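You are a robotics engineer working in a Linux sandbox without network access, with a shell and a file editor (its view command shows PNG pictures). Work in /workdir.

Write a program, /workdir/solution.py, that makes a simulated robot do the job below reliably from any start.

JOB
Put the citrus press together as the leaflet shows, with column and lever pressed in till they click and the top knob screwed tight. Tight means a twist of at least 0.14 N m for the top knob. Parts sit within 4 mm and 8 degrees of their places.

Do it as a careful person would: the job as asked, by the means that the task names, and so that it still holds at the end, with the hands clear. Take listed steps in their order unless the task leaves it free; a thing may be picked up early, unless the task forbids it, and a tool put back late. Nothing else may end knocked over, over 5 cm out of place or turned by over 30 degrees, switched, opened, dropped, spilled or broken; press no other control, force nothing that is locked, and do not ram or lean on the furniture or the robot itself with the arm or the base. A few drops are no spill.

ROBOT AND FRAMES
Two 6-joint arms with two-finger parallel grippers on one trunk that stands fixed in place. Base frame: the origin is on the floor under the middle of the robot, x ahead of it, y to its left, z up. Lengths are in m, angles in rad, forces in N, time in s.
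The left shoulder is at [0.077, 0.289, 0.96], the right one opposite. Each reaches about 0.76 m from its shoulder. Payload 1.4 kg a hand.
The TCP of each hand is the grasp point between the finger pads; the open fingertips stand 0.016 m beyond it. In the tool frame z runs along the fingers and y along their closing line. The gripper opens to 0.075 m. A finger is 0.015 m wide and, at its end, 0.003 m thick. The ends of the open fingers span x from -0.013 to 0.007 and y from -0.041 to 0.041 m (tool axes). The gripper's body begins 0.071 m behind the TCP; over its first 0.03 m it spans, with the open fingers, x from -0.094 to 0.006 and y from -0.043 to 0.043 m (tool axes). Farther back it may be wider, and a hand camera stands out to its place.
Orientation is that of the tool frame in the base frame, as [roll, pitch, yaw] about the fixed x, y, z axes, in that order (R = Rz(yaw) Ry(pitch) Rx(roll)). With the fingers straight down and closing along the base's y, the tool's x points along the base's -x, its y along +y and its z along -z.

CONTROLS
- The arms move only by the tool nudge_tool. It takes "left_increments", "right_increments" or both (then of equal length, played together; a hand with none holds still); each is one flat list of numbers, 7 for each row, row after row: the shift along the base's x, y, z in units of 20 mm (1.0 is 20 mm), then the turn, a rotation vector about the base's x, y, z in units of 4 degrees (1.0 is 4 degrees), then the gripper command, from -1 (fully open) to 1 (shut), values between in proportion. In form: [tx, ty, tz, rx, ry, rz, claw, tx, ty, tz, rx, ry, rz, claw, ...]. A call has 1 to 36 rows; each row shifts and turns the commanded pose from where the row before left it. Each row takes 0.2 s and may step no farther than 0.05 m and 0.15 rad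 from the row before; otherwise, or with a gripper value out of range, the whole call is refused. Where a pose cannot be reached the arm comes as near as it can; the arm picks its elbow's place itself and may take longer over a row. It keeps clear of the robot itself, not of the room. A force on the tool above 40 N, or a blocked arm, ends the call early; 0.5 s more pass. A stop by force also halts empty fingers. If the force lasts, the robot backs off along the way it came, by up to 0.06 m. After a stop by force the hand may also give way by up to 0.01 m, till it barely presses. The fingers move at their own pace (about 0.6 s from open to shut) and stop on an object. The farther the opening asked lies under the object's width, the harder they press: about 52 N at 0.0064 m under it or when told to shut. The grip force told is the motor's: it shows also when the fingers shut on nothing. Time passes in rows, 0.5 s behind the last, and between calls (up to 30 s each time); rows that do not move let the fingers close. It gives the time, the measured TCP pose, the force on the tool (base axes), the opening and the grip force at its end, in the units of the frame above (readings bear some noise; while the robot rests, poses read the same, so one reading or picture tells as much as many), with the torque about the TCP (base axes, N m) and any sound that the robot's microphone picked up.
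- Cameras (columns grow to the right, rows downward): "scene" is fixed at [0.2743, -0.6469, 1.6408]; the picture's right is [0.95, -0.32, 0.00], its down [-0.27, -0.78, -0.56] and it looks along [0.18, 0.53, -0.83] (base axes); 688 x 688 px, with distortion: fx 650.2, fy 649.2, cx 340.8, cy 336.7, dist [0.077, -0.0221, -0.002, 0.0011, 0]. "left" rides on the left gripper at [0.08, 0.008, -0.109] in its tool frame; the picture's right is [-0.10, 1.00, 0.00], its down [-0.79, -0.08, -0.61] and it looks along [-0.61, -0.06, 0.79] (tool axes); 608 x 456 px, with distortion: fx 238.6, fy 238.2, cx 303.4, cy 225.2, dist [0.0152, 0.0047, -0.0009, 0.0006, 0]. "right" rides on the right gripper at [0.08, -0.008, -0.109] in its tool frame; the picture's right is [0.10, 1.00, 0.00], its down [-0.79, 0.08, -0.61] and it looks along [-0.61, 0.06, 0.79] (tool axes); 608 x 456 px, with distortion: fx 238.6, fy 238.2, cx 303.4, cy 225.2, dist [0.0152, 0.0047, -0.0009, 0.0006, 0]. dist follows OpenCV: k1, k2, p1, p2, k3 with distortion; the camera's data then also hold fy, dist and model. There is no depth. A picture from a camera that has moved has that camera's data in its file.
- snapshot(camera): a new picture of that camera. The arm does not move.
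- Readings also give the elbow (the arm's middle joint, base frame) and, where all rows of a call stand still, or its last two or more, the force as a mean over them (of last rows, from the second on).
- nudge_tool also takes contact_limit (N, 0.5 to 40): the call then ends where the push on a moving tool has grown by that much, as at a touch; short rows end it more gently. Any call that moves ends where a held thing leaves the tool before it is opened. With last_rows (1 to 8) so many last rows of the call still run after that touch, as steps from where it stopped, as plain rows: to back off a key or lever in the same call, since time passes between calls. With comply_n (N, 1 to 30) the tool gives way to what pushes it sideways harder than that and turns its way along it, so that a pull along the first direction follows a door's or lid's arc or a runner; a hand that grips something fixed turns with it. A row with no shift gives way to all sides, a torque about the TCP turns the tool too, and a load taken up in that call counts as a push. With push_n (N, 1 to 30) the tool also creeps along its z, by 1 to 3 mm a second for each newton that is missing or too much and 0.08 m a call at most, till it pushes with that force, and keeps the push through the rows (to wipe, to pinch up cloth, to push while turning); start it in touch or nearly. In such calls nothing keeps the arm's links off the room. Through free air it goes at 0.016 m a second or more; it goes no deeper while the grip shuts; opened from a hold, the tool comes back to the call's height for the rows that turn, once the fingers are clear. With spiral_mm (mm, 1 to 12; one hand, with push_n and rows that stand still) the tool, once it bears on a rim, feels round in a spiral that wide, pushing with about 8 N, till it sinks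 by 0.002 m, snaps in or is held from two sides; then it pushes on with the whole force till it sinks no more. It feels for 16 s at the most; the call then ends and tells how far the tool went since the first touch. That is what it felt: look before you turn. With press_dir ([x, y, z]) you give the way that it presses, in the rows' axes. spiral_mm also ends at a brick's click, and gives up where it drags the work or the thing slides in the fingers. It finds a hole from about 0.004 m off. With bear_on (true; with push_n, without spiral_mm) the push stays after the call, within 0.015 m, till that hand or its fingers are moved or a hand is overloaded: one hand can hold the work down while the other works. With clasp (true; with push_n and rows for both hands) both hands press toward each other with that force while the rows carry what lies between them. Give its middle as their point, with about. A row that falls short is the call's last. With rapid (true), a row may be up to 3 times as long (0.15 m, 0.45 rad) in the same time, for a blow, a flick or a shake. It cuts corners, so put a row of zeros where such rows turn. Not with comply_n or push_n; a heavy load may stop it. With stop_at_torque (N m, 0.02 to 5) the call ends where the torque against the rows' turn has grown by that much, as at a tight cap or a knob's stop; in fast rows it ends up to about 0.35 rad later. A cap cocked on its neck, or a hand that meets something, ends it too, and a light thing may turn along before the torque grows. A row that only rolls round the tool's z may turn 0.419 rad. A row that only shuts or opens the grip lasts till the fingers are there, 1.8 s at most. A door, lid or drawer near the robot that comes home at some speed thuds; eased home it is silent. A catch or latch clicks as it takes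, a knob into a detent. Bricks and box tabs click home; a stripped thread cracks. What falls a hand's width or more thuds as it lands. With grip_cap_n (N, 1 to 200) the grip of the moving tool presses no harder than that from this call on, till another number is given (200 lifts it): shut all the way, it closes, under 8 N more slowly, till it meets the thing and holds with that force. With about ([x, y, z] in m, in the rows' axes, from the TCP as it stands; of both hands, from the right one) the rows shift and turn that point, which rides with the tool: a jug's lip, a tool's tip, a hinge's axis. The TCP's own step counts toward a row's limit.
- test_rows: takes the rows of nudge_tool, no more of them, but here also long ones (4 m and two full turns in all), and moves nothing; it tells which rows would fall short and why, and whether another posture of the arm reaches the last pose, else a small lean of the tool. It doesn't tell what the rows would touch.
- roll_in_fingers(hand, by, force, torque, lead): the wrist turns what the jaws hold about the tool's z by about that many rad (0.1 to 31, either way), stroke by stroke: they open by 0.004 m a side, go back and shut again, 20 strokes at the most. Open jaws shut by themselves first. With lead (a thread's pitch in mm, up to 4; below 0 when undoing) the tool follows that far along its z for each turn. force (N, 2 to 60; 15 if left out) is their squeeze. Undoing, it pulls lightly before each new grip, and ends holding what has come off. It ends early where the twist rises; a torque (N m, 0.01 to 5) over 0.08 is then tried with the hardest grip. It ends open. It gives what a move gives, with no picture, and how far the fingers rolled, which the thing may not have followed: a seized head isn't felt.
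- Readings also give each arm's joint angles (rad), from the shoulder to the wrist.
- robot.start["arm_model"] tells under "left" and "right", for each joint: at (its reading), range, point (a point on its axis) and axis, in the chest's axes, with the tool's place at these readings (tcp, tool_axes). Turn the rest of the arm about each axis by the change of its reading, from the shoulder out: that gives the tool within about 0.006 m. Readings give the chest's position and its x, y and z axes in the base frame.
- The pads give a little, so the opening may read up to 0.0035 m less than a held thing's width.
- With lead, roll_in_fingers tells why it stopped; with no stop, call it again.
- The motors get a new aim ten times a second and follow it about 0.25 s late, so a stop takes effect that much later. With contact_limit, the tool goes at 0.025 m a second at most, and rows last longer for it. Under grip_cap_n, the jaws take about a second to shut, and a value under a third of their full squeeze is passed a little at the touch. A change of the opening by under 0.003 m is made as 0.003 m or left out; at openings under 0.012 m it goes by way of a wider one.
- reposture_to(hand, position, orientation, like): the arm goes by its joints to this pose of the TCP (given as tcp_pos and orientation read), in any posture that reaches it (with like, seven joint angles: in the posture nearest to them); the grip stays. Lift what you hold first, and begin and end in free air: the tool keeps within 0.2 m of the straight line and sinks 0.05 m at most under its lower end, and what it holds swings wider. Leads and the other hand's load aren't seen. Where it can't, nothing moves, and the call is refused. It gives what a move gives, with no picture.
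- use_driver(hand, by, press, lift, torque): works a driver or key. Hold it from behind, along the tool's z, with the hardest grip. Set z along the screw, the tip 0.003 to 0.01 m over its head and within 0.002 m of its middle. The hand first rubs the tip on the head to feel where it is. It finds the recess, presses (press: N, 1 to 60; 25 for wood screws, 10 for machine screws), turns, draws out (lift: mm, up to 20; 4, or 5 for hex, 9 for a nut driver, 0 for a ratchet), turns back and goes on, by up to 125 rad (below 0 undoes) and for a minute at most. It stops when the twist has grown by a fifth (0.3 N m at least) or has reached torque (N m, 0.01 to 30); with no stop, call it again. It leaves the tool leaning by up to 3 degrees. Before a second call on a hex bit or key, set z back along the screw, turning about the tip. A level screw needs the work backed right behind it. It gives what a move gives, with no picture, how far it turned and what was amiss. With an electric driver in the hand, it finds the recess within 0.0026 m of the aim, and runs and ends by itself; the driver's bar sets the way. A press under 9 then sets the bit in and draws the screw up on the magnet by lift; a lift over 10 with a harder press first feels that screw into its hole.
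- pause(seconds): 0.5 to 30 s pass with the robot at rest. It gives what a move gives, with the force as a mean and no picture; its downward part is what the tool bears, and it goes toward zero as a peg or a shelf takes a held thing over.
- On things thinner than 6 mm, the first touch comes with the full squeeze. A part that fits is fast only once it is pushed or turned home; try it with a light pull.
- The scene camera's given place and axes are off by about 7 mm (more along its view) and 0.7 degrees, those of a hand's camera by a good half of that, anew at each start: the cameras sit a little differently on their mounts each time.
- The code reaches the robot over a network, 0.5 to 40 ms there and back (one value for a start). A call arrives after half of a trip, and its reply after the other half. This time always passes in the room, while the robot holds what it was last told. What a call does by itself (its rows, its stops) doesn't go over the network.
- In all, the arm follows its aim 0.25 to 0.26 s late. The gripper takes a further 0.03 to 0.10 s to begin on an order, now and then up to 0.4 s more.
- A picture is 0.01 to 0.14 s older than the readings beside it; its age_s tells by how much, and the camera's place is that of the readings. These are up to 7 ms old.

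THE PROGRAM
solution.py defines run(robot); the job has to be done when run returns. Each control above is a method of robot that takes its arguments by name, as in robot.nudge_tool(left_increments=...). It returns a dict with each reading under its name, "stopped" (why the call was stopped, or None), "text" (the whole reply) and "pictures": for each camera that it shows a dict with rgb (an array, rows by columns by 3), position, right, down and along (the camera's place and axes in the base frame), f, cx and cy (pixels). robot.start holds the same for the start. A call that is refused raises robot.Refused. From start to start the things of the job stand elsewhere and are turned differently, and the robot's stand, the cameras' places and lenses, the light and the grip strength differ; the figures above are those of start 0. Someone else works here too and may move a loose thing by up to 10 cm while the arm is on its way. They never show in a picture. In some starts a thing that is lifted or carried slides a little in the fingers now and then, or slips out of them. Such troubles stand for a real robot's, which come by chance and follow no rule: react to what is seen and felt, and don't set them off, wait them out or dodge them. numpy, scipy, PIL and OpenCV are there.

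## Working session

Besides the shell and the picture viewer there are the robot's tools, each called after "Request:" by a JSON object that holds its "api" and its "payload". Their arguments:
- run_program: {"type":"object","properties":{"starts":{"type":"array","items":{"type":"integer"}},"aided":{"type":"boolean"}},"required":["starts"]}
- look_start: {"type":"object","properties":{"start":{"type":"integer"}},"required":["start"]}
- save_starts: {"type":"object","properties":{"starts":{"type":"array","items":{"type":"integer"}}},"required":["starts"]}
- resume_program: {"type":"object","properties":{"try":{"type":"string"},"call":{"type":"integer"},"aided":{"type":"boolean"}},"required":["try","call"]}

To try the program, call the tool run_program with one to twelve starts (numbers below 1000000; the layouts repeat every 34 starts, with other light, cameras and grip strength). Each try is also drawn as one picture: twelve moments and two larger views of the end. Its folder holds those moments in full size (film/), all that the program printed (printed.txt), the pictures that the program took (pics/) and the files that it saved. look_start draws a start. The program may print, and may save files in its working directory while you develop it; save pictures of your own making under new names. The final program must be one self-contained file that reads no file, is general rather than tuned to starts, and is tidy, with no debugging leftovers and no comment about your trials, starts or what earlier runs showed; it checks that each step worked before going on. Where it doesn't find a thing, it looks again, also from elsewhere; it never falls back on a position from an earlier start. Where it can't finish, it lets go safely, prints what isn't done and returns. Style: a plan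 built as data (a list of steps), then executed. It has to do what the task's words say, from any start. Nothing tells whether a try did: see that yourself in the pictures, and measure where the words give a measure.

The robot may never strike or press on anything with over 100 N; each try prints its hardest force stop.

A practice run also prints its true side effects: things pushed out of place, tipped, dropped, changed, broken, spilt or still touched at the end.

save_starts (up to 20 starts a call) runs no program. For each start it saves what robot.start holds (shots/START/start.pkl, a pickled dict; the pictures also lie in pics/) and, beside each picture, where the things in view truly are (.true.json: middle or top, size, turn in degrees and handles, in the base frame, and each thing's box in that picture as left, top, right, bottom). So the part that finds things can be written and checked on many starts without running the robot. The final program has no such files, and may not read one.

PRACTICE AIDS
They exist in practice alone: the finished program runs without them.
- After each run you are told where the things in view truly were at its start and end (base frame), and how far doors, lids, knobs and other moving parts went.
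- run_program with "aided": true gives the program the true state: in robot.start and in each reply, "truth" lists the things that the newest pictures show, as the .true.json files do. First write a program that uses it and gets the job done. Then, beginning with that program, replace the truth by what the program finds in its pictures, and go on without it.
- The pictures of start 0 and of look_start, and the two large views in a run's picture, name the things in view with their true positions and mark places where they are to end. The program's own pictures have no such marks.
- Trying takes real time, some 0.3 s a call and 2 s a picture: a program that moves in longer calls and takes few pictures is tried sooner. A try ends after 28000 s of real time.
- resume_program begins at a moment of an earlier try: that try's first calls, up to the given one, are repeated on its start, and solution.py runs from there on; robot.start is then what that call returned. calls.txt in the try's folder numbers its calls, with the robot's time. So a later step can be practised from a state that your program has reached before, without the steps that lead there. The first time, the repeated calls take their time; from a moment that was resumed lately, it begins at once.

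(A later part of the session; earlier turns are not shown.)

```bash
cd /workdir && cat src/b_view.py src/e_parts.py
```

```text
# ---------------------------------------------------------------- pictures

ORANGE, RED, BLACK, GREY, PAPER, NOT_WOOD = range(6)
SPREADS = (1, 2, 3, 5)


def ramp(value, low, high):
    return np.clip((value - low) / (high - low), 0, 1)


class View:
    """One picture with its lens, and the maps drawn from it; they are kept as small whole numbers."""

    TONE, LIGHT, TINT = np.float32(1 / 4096), np.float32(1 / 60000), np.float32(1 / 255)

    def __init__(self, camera, picture):
        self.camera = camera
        rgb = np.asarray(picture["rgb"], np.float32)
        self.height, self.width = rgb.shape[:2]
        self.focal = np.array([picture["f"], picture.get("fy", picture["f"])])
        self.middle = np.array([picture["cx"], picture["cy"]])
        self.lens = np.asarray(picture.get("dist", np.zeros(5)), float)
        u, _, vt = np.linalg.svd(np.array([picture[k] for k in ("right", "down", "along")]).T)
        self.told = pose(picture["position"], u @ vt)
        self.pose = self.told
        self.blocked, self.posture = np.full((self.height, self.width), 9.0, np.float16), None
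        r, g, b = np.moveaxis(np.log(rgb + 22), 2, 0)
        chroma = cv2.GaussianBlur(np.dstack([2.2 * (r - g), 1.2 * (g - b)]), (0, 0), 0.8)
        self.tones = (np.dstack([cv2.GaussianBlur(0.4 * r + 0.45 * g + 0.15 * b, (0, 0), 0.55), chroma]) / self.TONE).astype(np.int16)
        self.light = (cv2.GaussianBlur(((rgb + 14) / 269) ** 2.4, (0, 0), 0.55) / self.LIGHT).astype(np.uint16)

    def pixels(self, local):
        depth = np.maximum(local[..., 2], 0.01)
        x, y = local[..., 0] / depth, local[..., 1] / depth
        k1, k2, p1, p2, k3 = self.lens
        r2 = np.minimum(x * x + y * y, 2.8 if self.camera != "scene" else 1.0)
        gain = 1 + r2 * (k1 + r2 * (k2 + r2 * k3))
        bent = np.stack([x * gain + 2 * p1 * x * y + p2 * (r2 + 2 * x * x),
                         y * gain + p1 * (r2 + 2 * y * y) + 2 * p2 * x * y], -1)
        return bent * self.focal + self.middle

    def project(self, points):
        return self.pixels(carry(inv(self.pose), points))

    def depth(self, points):
        return (points - self.pose[:3, 3]) @ self.pose[:3, 2]

    def on_table(self, stride):
        """Where the rays of a grid of pixels meet the level of the table top."""
        grid = np.dstack(np.meshgrid(np.arange(0, self.width, stride), np.arange(0, self.height, stride))).astype(float)
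        flat = (grid - self.middle) / self.focal
        for _ in range(3):
            flat -= (self.pixels(np.dstack([flat, np.ones(flat.shape[:2])])) - grid) / self.focal
        rays = flat @ self.pose[:3, :2].T + self.pose[:3, 2]
        return self.pose[:2, 3] + rays[..., :2] * (TABLE_TOP - self.pose[2, 3]) / np.minimum(rays[..., 2:], -0.01)

    def cells(self, pixels):
        return np.moveaxis(np.round(np.clip(pixels, 0, np.float32([self.width - 1, self.height - 1]))).astype(np.int32), -1, 0)

    def shows(self, points, border=3):
        pixels, depth = self.project(points), self.depth(points)
        u, v = self.cells(pixels)
        inside = ((pixels >= border) & (pixels < [self.width - border, self.height - border])).all(-1)
        return inside & (depth > 0.02) & (depth < self.blocked[v, u])

    def block(self, pieces, balls):
        """Note how far one sees at each pixel before the robot's own meshes and balls are in the way."""
        patches = []
        for mesh, T in pieces:
            corners = carry(T, mesh.points)[mesh.faces]
            depth = self.depth(corners)
            ahead = depth.max(1) > 0.012
            patches += zip(depth[ahead].min(1), self.project(corners[ahead]))
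        around = np.arange(12) * np.pi / 6
        for centre, radius in zip(*balls):
            ray = unit(centre - self.pose[:3, 3])
            side = unit(np.cross(ray, self.pose[:3, 1] + 0.01))
            if self.depth(centre) > radius:
                rim = centre + 1.1 * radius * (np.outer(np.cos(around), side) + np.outer(np.sin(around), np.cross(ray, side)))
                patches.append((self.depth(centre) - radius, self.project(rim)))
        blocked = np.full((self.height, self.width), 9.0, np.float32)
        for depth, outline in sorted(patches, key=lambda patch: -patch[0]):
            cv2.fillConvexPoly(blocked, np.round(np.clip(outline, -3000, 3000)).astype(np.int32), float(depth))
        self.blocked = cv2.erode(blocked, cv2.getStructuringElement(cv2.MORPH_ELLIPSE, (7, 7))).astype(np.float16)

    @cached_property
    def tints(self):
        """How far each pixel belongs to each colour class, judged against the wood around it."""
        spots, tones, free = self.on_table(3), self.tones * self.TONE, self.blocked > 8
        sample = tones[::3, ::3][((spots > TABLE_MIDDLE[0]) & (spots < TABLE_MIDDLE[1])).all(2) & free[::3, ::3]]
        sample = sample[(sample[:, 1] > 0.12) & (sample[:, 1] < 0.75) & (sample[:, 2] > 0.15)]
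        if len(sample) < 55:
            return None
        wood = np.median(sample, 0)
        for width in (0.2, 0.15, 0.15):
            like = np.exp(-0.5 * (((sample - wood) / [2 * width, width, width]) ** 2).sum(1))
            wood = like @ sample / like.sum()
        for reach in (40, 14):
            like = np.exp(-0.5 * (((tones - np.float32(wood)) / np.float32([0.22, 0.09, 0.09])) ** 2).sum(2)) * free
            wood = ((cv2.GaussianBlur(tones * like[..., None], (0, 0), reach) + 0.02 * np.float32(wood))
                    / (cv2.GaussianBlur(like, (0, 0), reach)[..., None] + 0.02))
        bright, red, yellow = np.moveaxis(tones - wood, 2, 0)
        odd = ramp(np.sqrt((bright / 0.2) ** 2 + (red / 0.12) ** 2 + (yellow / 0.1) ** 2), 0.6, 1.4)
        warm, orange = ramp(red, 0.2, 0.45), ramp(yellow - 0.1 * red, -0.04, 0.04)
        return np.dstack([(share / self.TINT).astype(np.uint8) for share in (
            warm * orange, warm * (1 - orange), (1 - warm) * ramp(-bright, 0.3, 0.65), (1 - warm) * odd,
            ramp(bright, -0.1, 0.15) * ramp(-red, 0.1, 0.2), odd)])

    def clear_of(self, pieces):
        """The pixels that show none of these meshes."""
        covered = np.zeros((self.height, self.width), np.uint8)
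        for mesh, T in pieces:
            corners = carry(T, mesh.points)[mesh.faces[mesh.facing(carry(inv(T), self.pose[:3, 3]))]]
            for outline in np.round(np.clip(self.project(corners[self.depth(corners).min(1) > 0.012]), -3000, 3000)):
                cv2.fillConvexPoly(covered, outline.astype(np.int32), 1)
        return cv2.dilate(covered, np.ones((5, 5), np.uint8)) == 0

    @cached_property
    def edge_maps(self):
        """By spread: how clearly an edge runs that near each pixel, for eight directions of its normal. The wide ones are halved."""
        gx, gy = (cv2.Sobel(self.tones, cv2.CV_32F, *d) * self.TONE / 8 for d in ((1, 0), (0, 1)))
        xx, xy, yy = (cv2.GaussianBlur((a * b).sum(2), (0, 0), 0.6) for a, b in ((gx, gx), (gx, gy), (gy, gy)))
        size = np.sqrt((xx - yy) ** 2 + 4 * xy * xy) + 1e-9
        clear = size / (size + 0.035 ** 2) * size / (xx + yy + 1e-9)
        sharp = [(255 * clear * np.maximum(((xx - yy) * np.cos(a) + 2 * xy * np.sin(a)) / size, 0) ** 2).astype(np.uint8)
                 for a in np.arange(8, dtype=np.float32) * np.pi / 4]
        maps = {}
        for spread in SPREADS:
            disc, stride = cv2.getStructuringElement(cv2.MORPH_ELLIPSE, (2 * spread + 1,) * 2), min(spread, 2)
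            maps[spread] = np.stack([cv2.GaussianBlur(cv2.dilate(m, disc), (0, 0), 0.7 * spread)[::stride, ::stride] for m in sharp])
        return maps

    def trace(self, mesh, T, covers=(), spacing=3.0):
        """Points along the lines that the mesh at pose T draws in this picture, as a Trace."""
        eye = carry(inv(T), self.pose[:3, 3])
        edges = mesh.contour(eye)
        ends = self.project(carry(T, mesh.points[edges]))
        length = np.minimum(np.linalg.norm(ends[:, 1] - ends[:, 0], axis=1), 900) + 1e-9
        total = np.cumsum(length)
        run = np.arange(spacing / 2, total[-1] if len(total) else 0, spacing)
        which = np.searchsorted(total, run)
        part = 1 - (total[which] - run) / length[which]
        edges = edges[which]
        a, b = mesh.points[edges[:, 0]], mesh.points[edges[:, 1]]
        trace = Trace(points=a + (b - a) * part[:, None], along=unit(b - a), edges=edges, part=part)
        world = carry(T, trace.points)
        keep = self.shows(world)
        for cover, at in [(mesh, T), *covers]:
            if keep.any():
                back = inv(at)
                keep[keep] = ~cover.hides(carry(back, self.pose[:3, 3]), carry(back, world[keep]))
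        return trace.only(keep)

    def place(self, trace, T):
        """A trace's pixels and edge normals, and how the pixels move with a twist of the mesh about T's origin."""
        world = carry(T, trace.points)
        local = carry(inv(self.pose), world)
        pixels = self.pixels(local)
        slope = np.stack([(self.pixels(local + d) - pixels) / 1e-5 for d in self.pose[:3, :3] * 1e-5], -1)
        along = unit(np.einsum("nij,nj->ni", slope, trace.along @ T[:3, :3].T))
        return pixels, along[:, ::-1] * [1, -1], np.dstack([slope, np.cross((world - T[:3, 3])[:, None], slope)])

    def strength(self, pixels, normals, spread):
        """How clearly an edge with the given normal runs within the spread of each pixel."""
        bins = np.round(np.arctan2(normals[..., 1], normals[..., 0]) * 8 / np.pi).astype(int) % 8
        u, v = self.cells(pixels + 0.5 * (spread > 1)) // min(spread, 2)
        return self.edge_maps[spread][bins, v, u] / 255

    def crossings(self, pixels, normals, reach, width=1):
        """The edges met along each normal, in a band of some width: their offsets in pixels and their clearness (four each)."""
        steps = np.arange(-reach - 2.5, reach + 2.6, 0.5)
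        line = pixels[:, None] + steps[:, None] * normals[:, None]
        along = (normals[:, ::-1] * [1, -1])[:, None]
        band, light = (np.array([cv2.remap(layer, (line + 1.2 * k * along).astype(np.float32), None, cv2.INTER_CUBIC,
                                           borderMode=cv2.BORDER_REPLICATE) for k in range(-width, width + 1)]) * scale
                       for layer, scale in ((self.tones, self.TONE), (self.light, self.LIGHT)))
        mean, light = band.mean(0)[:, 3:-3], light.mean(0)
        rise = np.linalg.norm(mean[:, 2:] - mean[:, :-2], axis=2)
        slant = np.linalg.norm(band[-width:].mean(0) - band[:width].mean(0), axis=2)[:, 5:-5] / (1.2 * width + 1.2)
        mid = rise[:, 1:-1]
        clear = mid ** 2 / (mid ** 2 + 0.04 ** 2) * np.exp(-3 * (slant / (mid + 1e-6)) ** 2) * np.minimum(mid / 0.25, 1) ** 0.3
        clear *= (mid > rise[:, :-2]) & (mid >= rise[:, 2:]) & (mid > 0.015)
        best = np.argsort(-clear, axis=1)[:, :4]
        clear = np.take_along_axis(clear, best, 1)
        return np.where(clear > 0, steps[0] + 0.5 * steepest(light, best + 5), 0), clear


def steepest(light, near):
    """Where profiles of linear light are steepest near the given samples. A lens blurs in linear light, so edges lie there."""
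    rows, window = np.arange(len(light))[:, None, None], near[..., None] + np.arange(-4, 5)
    slope = light[rows, window + 1] - light[rows, window - 1]
    slope = (slope * (slope[:, :, 4] / (light[rows[..., 0], near] + 0.01) ** 2)[:, :, None]).sum(-1)
    left, mid, right = slope[..., :-2], slope[..., 1:-1], slope[..., 2:]
    peak = (mid >= left) & (mid >= right)
    places = np.arange(-3, 4) + np.where(peak, 0.5 * (left - right) / np.minimum(left - 2 * mid + right, -1e-12), 9)
    place = np.take_along_axis(places, abs(places).argmin(-1)[..., None], -1)[..., 0]
    return near + np.where(peak.any(-1), place, np.sign(right - left)[..., 3])


class Trace:
    def __init__(self, **columns):
        self.__dict__.update(columns)

    def __len__(self):
        return len(self.points)

    def only(self, keep):
        return Trace(**{name: column[keep] for name, column in self.__dict__.items()})


def matched(offsets, clear, width):
    """For each point the likeliest offset and its weight, for a model that is right to within the width."""
    vote = clear * np.exp(-0.5 * (offsets / width) ** 2)
    best = vote.argmax(1)[:, None]
    return np.take_along_axis(offsets, best, 1)[:, 0], vote.max(1) / (vote.sum(1) + 0.12)


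def lever_arm(offset):
    """Turns a twist about one point into the same twist about a point at this offset from it."""
    return np.block([[np.eye(3), -skew(offset)], [np.zeros((3, 3)), np.eye(3)]])


def spread_of(shifts, turns):
    return np.diag(np.r_[np.broadcast_to(shifts, 3) * MM, np.broadcast_to(turns, 3) * DEG] ** 2)


class Fit:
    """The twist that lays a mesh's lines onto a picture's edges, given where the mesh is expected and how surely."""

    def __init__(self, view, mesh, T, doubt, covers=()):
        self.view, self.mesh, self.expected, self.doubt, self.covers = view, mesh, T, doubt, covers
        self.twist, self.left, self.support, self.surprise, self.seen = np.zeros(6), doubt, 0.0, 0.0, 0
        self.prior = np.linalg.inv(doubt)
        self.trace = view.trace(mesh, T, covers)
        if len(self.trace) < 12:
            return
        self.seen = len(self.trace)
        pixels, normals, motion = view.place(self.trace, T)
        across = np.einsum("ni,nij->nj", normals, motion)
        blur = np.sqrt(np.percentile(np.einsum("ni,ij,nj->n", across, doubt, across), 85))
        starts = self.guesses(pixels, normals, motion, blur) if blur > 1.3 else [self.twist]
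        tries = [self.refined(twist, self.trace, (2.0, 1.2, 0.8)) for twist in starts]
        twist = max(tries, key=lambda one: one[2] - self.penalty(one[0]))[0]
        self.trace = view.trace(mesh, nudged(T, twist), covers, 2.5)
        self.seen = len(self.trace)
        if self.seen >= 12:
            self.twist, self.left, self.support = self.refined(twist, self.trace, (1.2, 0.9, 0.8, 0.8))
            self.surprise = np.sqrt(self.twist @ self.prior @ self.twist)

    @property
    def pose(self):
        return nudged(self.expected, self.twist)

    def penalty(self, twists):
        return 0.006 * np.einsum("...i,ij,...j->...", twists, self.prior, twists)

    def guesses(self, pixels, normals, motion, blur):
        """A few twists to start from, found by drawing ever closer round the best of many."""
        chance = np.random.default_rng(0)
        some = slice(None, None, 1 + len(pixels) // 150)
        root = np.linalg.cholesky(self.doubt)
        kept, scale = np.zeros((1, 6)), 1.5
        while True:
            count = 4000 if blur * scale > 12 else 900
            twists = np.vstack([kept, kept[chance.integers(len(kept), size=count)] + scale * chance.normal(size=(count, 6)) @ root.T])
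            moved = np.float32(pixels[some]) + np.einsum("nij,kj->kni", np.float32(motion[some]), np.float32(twists))
            spread = max(k for k in SPREADS if k <= max(blur * scale / 3.5, 1))
            order = np.argsort(self.penalty(twists) - self.view.strength(moved, normals[some], spread).mean(1))[:250]
            chosen = [order[0]]
            for k in order:
                apart = np.sqrt((((moved[chosen] - moved[k]) * normals[some]).sum(2) ** 2).mean(1))
                if apart.min() > 0.9 * spread and len(chosen) < 8:
                    chosen.append(k)
            kept, scale = twists[chosen], scale / 2.6
            if blur * scale < 1.2:
                return [np.zeros(6), *kept[:4]]

    def refined(self, twist, trace, widths):
        centre = carry(self.expected, trace.points.mean(0))
        away = centre - self.view.pose[:3, 3]
        floor = spread_of(0.1 + 0.4 * np.linalg.norm(away), 0.15)
        floor[:3, :3] += np.outer(away, away) * 0.004 ** 2
        back = lever_arm(self.expected[:3, 3] - centre)
        for width in widths:
            pixels, normals, motion = self.view.place(trace, nudged(self.expected, twist))
            offsets, clear = self.view.crossings(pixels, normals, int(2 * width + 1.5), self.mesh.grain)
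            miss, weight = matched(offsets, clear, width)
            rows = np.einsum("ni,nij->nj", normals, motion)
            weighted = rows.T * weight / (1.5 * max(width, 1) ** 2)
            soften = np.linalg.inv(np.eye(6) + weighted @ rows @ back @ floor @ back.T)
            left = np.linalg.inv(self.prior + soften @ weighted @ rows)
            twist = left @ soften @ weighted @ (miss + rows @ twist)
        return twist, (left + left.T) / 2, (clear * np.exp(-0.5 * (offsets / 0.9) ** 2)).max(1).mean()


# ---------------------------------------------------------------- the parts (in mm; z up as mounted, y from cup to column)

class Pinch:
    """Two opposite faces to take a part by: the closing line's turn about z, their middle, distance and extent."""

    def __init__(self, width, heights, across=0.0, at=(0, 0), turn=0.0, cost=0.0):
        self.width, self.heights, self.across, self.cost = width * MM, heights, across, cost
        self.frame = shift(at[0] * MM, at[1] * MM) @ rot_z(turn * DEG - np.pi / 2)

    def grasps(self, part):
        """Tool poses in the part's frame, and for each a cost that grows as the hold gets weaker."""
        low, high = self.heights
        patch = np.array([(x, z) for x in np.linspace(-self.across, self.across, 1 + int(self.across))
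                          for z in np.linspace(low, high, 1 + int((high - low) / 1.5))])
        spots = np.array([(x, z) for x in np.arange(-self.across - 14, self.across + 14.1, 2)
                          for z in np.arange(low - 10, high + 14.1, max(2, (high - low) / 20))])
        weight_at = carry(inv(self.frame), part.balance)[[0, 2]] / MM
        pulls = [(0, 0)] + [(k * np.cos(a), k * np.sin(a)) for a in np.arange(8) * np.pi / 4 for k in (0.02, 0.12)]
        tools, costs = [], []
        for azimuth, tilt in itertools.product((0, np.pi), np.arange(-180, 180, 5) * DEG):
            axes = aimed(azimuth, tilt)
            x, z = np.moveaxis((patch - spots[:, None]) @ axes[::2, ::2], 2, 0)
            touch = (z < 14) & (z > -11) & (x < 5.3) & (x > next(finger_outline(z)) + 2)
            count = touch.sum(1) + 1e-9
            middle = touch @ patch / count[:, None]
            scatter = np.einsum("sp,pi,pj->sij", touch, patch, patch) / count[:, None, None] - middle[:, None] * middle[..., None]
            narrow, wide = np.maximum(np.linalg.eigvalsh(scatter).T, 1e-6)
            cost = (2 + 0.15 * part.mass * np.linalg.norm(middle - weight_at, axis=1)) / np.sqrt(narrow + wide) + self.cost
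            fit = np.flatnonzero((narrow + wide > 2.5) & (cost < 3))
            cost += 0.7 * (self.across > 0) * ramp(-np.sqrt(narrow), -3, -0.8)
            poses = np.tile(pose(axes=axes), (len(fit), 1, 1))
            poses[:, ::2, 3] = spots[fit] * MM
            poses = self.frame @ poses
            free = np.ones(len(fit), bool)
            for extra, margin in ((0.012, 0.002), (0.005, 0.0002)):
                balls, _ = gripper_balls(round(self.width + extra, 4), True)
                free[free] = part.solid.distance(placed(poses[free], balls)).min(1, initial=1) > margin
            if free.any():
                best = np.unique((cost[fit][free, None] + spots[fit][free] @ np.transpose(pulls)).argmin(0))
                tools.append(poses[free][best])
                costs.append(cost[fit][free][best])
        return np.vstack(tools), np.concatenate(costs)


UPRIGHT, LYING = np.eye(4), rot_y(-np.pi / 2)


class Part:
    def __init__(self, name, lofts, seat=None, pinches=(), turns=1, mass=0.05, balance=None, rest=UPRIGHT,
                 drawn=None, tint=GREY, steel=None, crisp=0.72, phases=1, headings=(0, 360), reversible=False, **looks):
        self.name, self.lofts, self.pinches, self.turns, self.mass = name, lofts, pinches, turns, mass
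        self.mesh, self.tint, self.steel = Mesh(*(drawn or lofts), **looks), tint, steel
        self.crisp, self.phases = crisp, [rot_z(k * 2 * np.pi / phases) for k in range(phases)]
        self.headings = np.array(headings) * DEG
        self.seat = seat and shift(*np.array(seat) * MM)
        self.balance = self.mesh.centre if balance is None else np.array(balance) * MM
        ways_up = [UPRIGHT, shift(z=2 * self.mesh.centre[2]) @ rot_x(np.pi)][:1 + reversible]
        self.alike = np.array([way @ rot_z(k * 2 * np.pi / turns) for way in ways_up for k in range(turns)])
        self.rest = self.grounded(rest)

    def grounded(self, T):
        return shift(z=-carry(T, self.mesh.points)[:, 2].min()) @ T

    @cached_property
    def falls(self):
        """All the poses in which the part can come to rest, its usual one first."""
        downs, heights, poses = self.wrapping[:, :3], -self.wrapping @ np.r_[self.balance, 1], [self.rest]
        for down, height in sorted(zip(downs, heights), key=lambda face: face[1]):
            if (height < heights[downs @ down > np.cos(35 * DEG)].min() + 1e-4 and height < 0.035
                    and all((self.alike[:, :3, :3] @ down @ -T[2, :3]).max() < np.cos(25 * DEG) for T in poses)):
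                poses.append(self.grounded(pose(axes=Rotation.align_vectors([-UP], [down])[0].as_matrix())))
        return poses

    def lies_flat(self, T):
        """Whether the pose is that of the usual rest on the table."""
        return np.allclose(T[2], self.rest[2] + (0, 0, 0, TABLE_TOP), atol=1e-4)

    @cached_property
    def solid(self):
        return Solid(self.lofts, cell=max(1.0, self.mesh.radius / 0.08 if self.mesh.radius > 0.11 else 0))

    def layer(self, distance):
        """Points about 8 mm apart, that far off the part's surface."""
        shell = np.argwhere(abs(self.solid.grid - distance) < 0.7 * self.solid.cell) * self.solid.cell + self.solid.low
        return shell[np.unique(np.round(shell / 0.008), axis=0, return_index=True)[1]]

    @cached_property
    def hull(self):
        return self.layer(0.0)

    @cached_property
    def halo(self):
        """Points around the part, but for those in a round part's hollow."""
        points = self.layer(0.008 if self.mesh.radius < 0.2 else 0.014)
        return points[(points @ self.wrapping[:, :3].T + self.wrapping[:, 3]).max(1) > 0.004] if self.turns > 4 else points

    @cached_property
    def wrapping(self):
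        """The planes of the convex hull."""
        return ConvexHull(np.vstack([ring for rings in self.lofts for ring in rings]) * MM).equations

    def tints(self, points):
        return np.where(self.steel(*(points / MM).T), GREY, self.tint) if self.steel else np.full(len(points), self.tint)

    @cached_property
    def grasps(self):
        tools, costs = zip(*(pinch.grasps(self) for pinch in self.pinches))
        widths = np.repeat([pinch.width for pinch in self.pinches], [len(c) for c in costs])
        needed = (np.vstack(tools)[:, 2, 2] < 0.05) | (len(self.alike) == self.turns)
        return np.vstack(tools)[needed], np.concatenate(costs)[needed], widths[needed]


def base_lofts():
    plate = [ring * np.c_[1 - 0.00136 * (ring[:, 1] + 55), np.ones((len(ring), 2))]
             for ring in bevelled(59.9, 95, 30.4, 0, 17.9, 2.8, y=-55, facets=6, foot=6.4)]
    return [capped(plate), sleeve(20.3, 10.5, 0.8, 17.91, 45, 2.2, foot=0),
            lathe([(30.2, 17.91), (33, 17.91), (33, 22), (30.2, 22), (30.2, 17.91)], y=-80)]


def ring_lofts():
    return [sleeve(19, 10.5, 3, 0, 27, 3), lathe([(34.2, 0), (40.9, 0), (40.9, 19.7), (34.2, 19.7), (34.2, 0)], y=-80),
            capped(bevelled(7.8, 14, 1, 0.1, 20.7, 1, y=-29, foot=0))]


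def head_lofts():
    dome = [(0, 0), (35, 0), (35, 11), (28.2, 22.5), (23.2, 32.8), (13.9, 39), (0, 41)]
    hub = [(0, 11.9), (10.7, 11.9), (10.7, 33.9), (5.7, 33.9), (5.7, 13), (0, 13)]
    return [sleeve(20, 10.5, 3, 0, 45, 3.2, half_y=22), capped(bevelled(7.9, 17.6, 2, 14.7, 35.4, 2, y=-32.6)),
            lathe(dome, y=-80), lathe(hub, x=38, facets=24), capped(bevelled(15.5, 10.9, 1, 0.2, 11.9, 1, x=33.5))]


def column_lofts():
    sections = ((8, 0), (10, 3), (10, 112), (9.78, 114), (9.78, 180), (10, 182), (10, 201), (8.1, 204))
    return [capped([oblong(half, half, 0, z, facets=1) for half, z in sections]),
            lathe([(0, 204.01), (3.7, 204.01), (3.7, 216), (0, 216)], facets=16)]


def funnel_lofts(ledge):
    return [lathe([(13.8, 0), (14.4, 0), (14.4, 7.9), (32.6, 15.7), (39.4, 27), (39.4, 42), (38.4, 42), (38.4, ledge),
                   (31.9, ledge), (31.9, 16.7), (13.8, 8.3), (13.8, 0)])]


def leaflet_lofts(depth):
    return [capped([oblong(210, depth / 2, 0, 0, y=depth / 2 - 96.5, facets=1), oblong(210, 0.5, 0, 265, y=40, facets=1)])]


PARTS = {part.name: part for part in [
    Part("base", base_lofts(), (0, 0, 0), [Pinch(40.6, (24, 42), 17, turn=turn) for turn in (0, 90)], mass=0, tint=ORANGE),
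    Part("column", column_lofts(), (0, 0, 18), [Pinch(20, (70, 135), 9), Pinch(20, (20, 190), 9, cost=0.5)],
         turns=4, mass=0.23, rest=LYING, grain=4, fold=0.9),
    Part("cup", [lathe([(0, 0), (27.9, 0), (27.8, 52), (27, 52), (27, 1.6), (0, 1.6)])], (0, -80, 18),
         [Pinch(56, (16, 51))], turns=24, mass=0.12),
    Part("spacer", [sleeve(15, 10.5, 2, 0, 40, 2)], (0, 0, 45), [Pinch(30, (2, 38), 12.5)], turns=4, mass=0.12,
         tint=BLACK, reversible=True),
    Part("ring arm", ring_lofts(), (0, 0, 85),
         [Pinch(38, (3, 24), 16)] + [Pinch(7, (2, 19), at=(37.5 * np.sin(a * DEG), -80 - 37.5 * np.cos(a * DEG)),
                                           turn=a + 90, cost=1.1) for a in (-120, -90, -45, 0, 45, 90, 120)],
         mass=0.25, balance=(0, -40, 11), tint=ORANGE),
    Part("funnel", funnel_lofts(31.3), (0, -80, 78), [Pinch(2, (32, 42), at=(38.9, 0))], turns=24, drawn=funnel_lofts(29.3)),
    Part("strainer", [lathe([(0, 0), (35.5, 0), (35.5, 2.5), (25, 2.5), (24.6, 13), (21.5, 25), (11.7, 36), (0, 42)])],
         (0, -80, 108), [Pinch(49, (4, 17))], turns=24),
    Part("spring", [lathe([(15.5, 0), (18, 0), (18, 48), (15.5, 48), (15.5, 0)])], (0, 0, 112), [Pinch(36, (2, 46))], turns=24,
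         drawn=[wire(16.65, 0.85, *coil) for coil in ((6.5, 2.2, 47.2), (1, 1.21, 1.21), (1, 46.79, 46.79))],
         crisp=0.5, phases=5, reversible=True),
    Part("head", head_lofts(), (0, 0, 160),
         [Pinch(40, (3, 42), 19), Pinch(44, (3, 42), 17, turn=90), Pinch(16, (16, 33), 14, at=(0, -35))],
         mass=0.35, balance=(4, -40, 20), crisp=0.6, tint=ORANGE, steel=lambda x, y, z: (y < -50) | ((x > 24) & (z > 12))),
    Part("buffer", [sleeve(17.1, 10.5, 3.4, 0, 16, 3)], (0, 0, 205), [Pinch(34, (2.5, 13.5), 13.5)], turns=4, tint=RED,
         reversible=True),
    Part("knob", [lathe([(4.3, 0), (11.9, 0), (11.9, 8.5), (18.3, 8.5), (18.3, 20.4), (15.5, 24), (0, 24), (0, 14), (4.3, 14),
                         (4.3, 0)])], (0, 0, 222), [Pinch(36, (9, 21))], turns=24, tint=BLACK, crisp=0.6),
    Part("lever", [lathe([(0, 0), (4.6, 0), (4.6, 69.7), (9.1, 69.7), (10.9, 74.3), (10.9, 136), (7.4, 142), (0, 142)], facets=24)],
         (38, 0, 173), [Pinch(21.8, (75, 120)), Pinch(9.6, (40, 68), cost=0.3)], turns=36, mass=0.1, rest=LYING,
         tint=BLACK, steel=lambda x, y, z: z < 70),
    Part("leaflet", leaflet_lofts(193), drawn=leaflet_lofts(1), tint=PAPER, headings=(-126, -54), grain=3),
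]}
```

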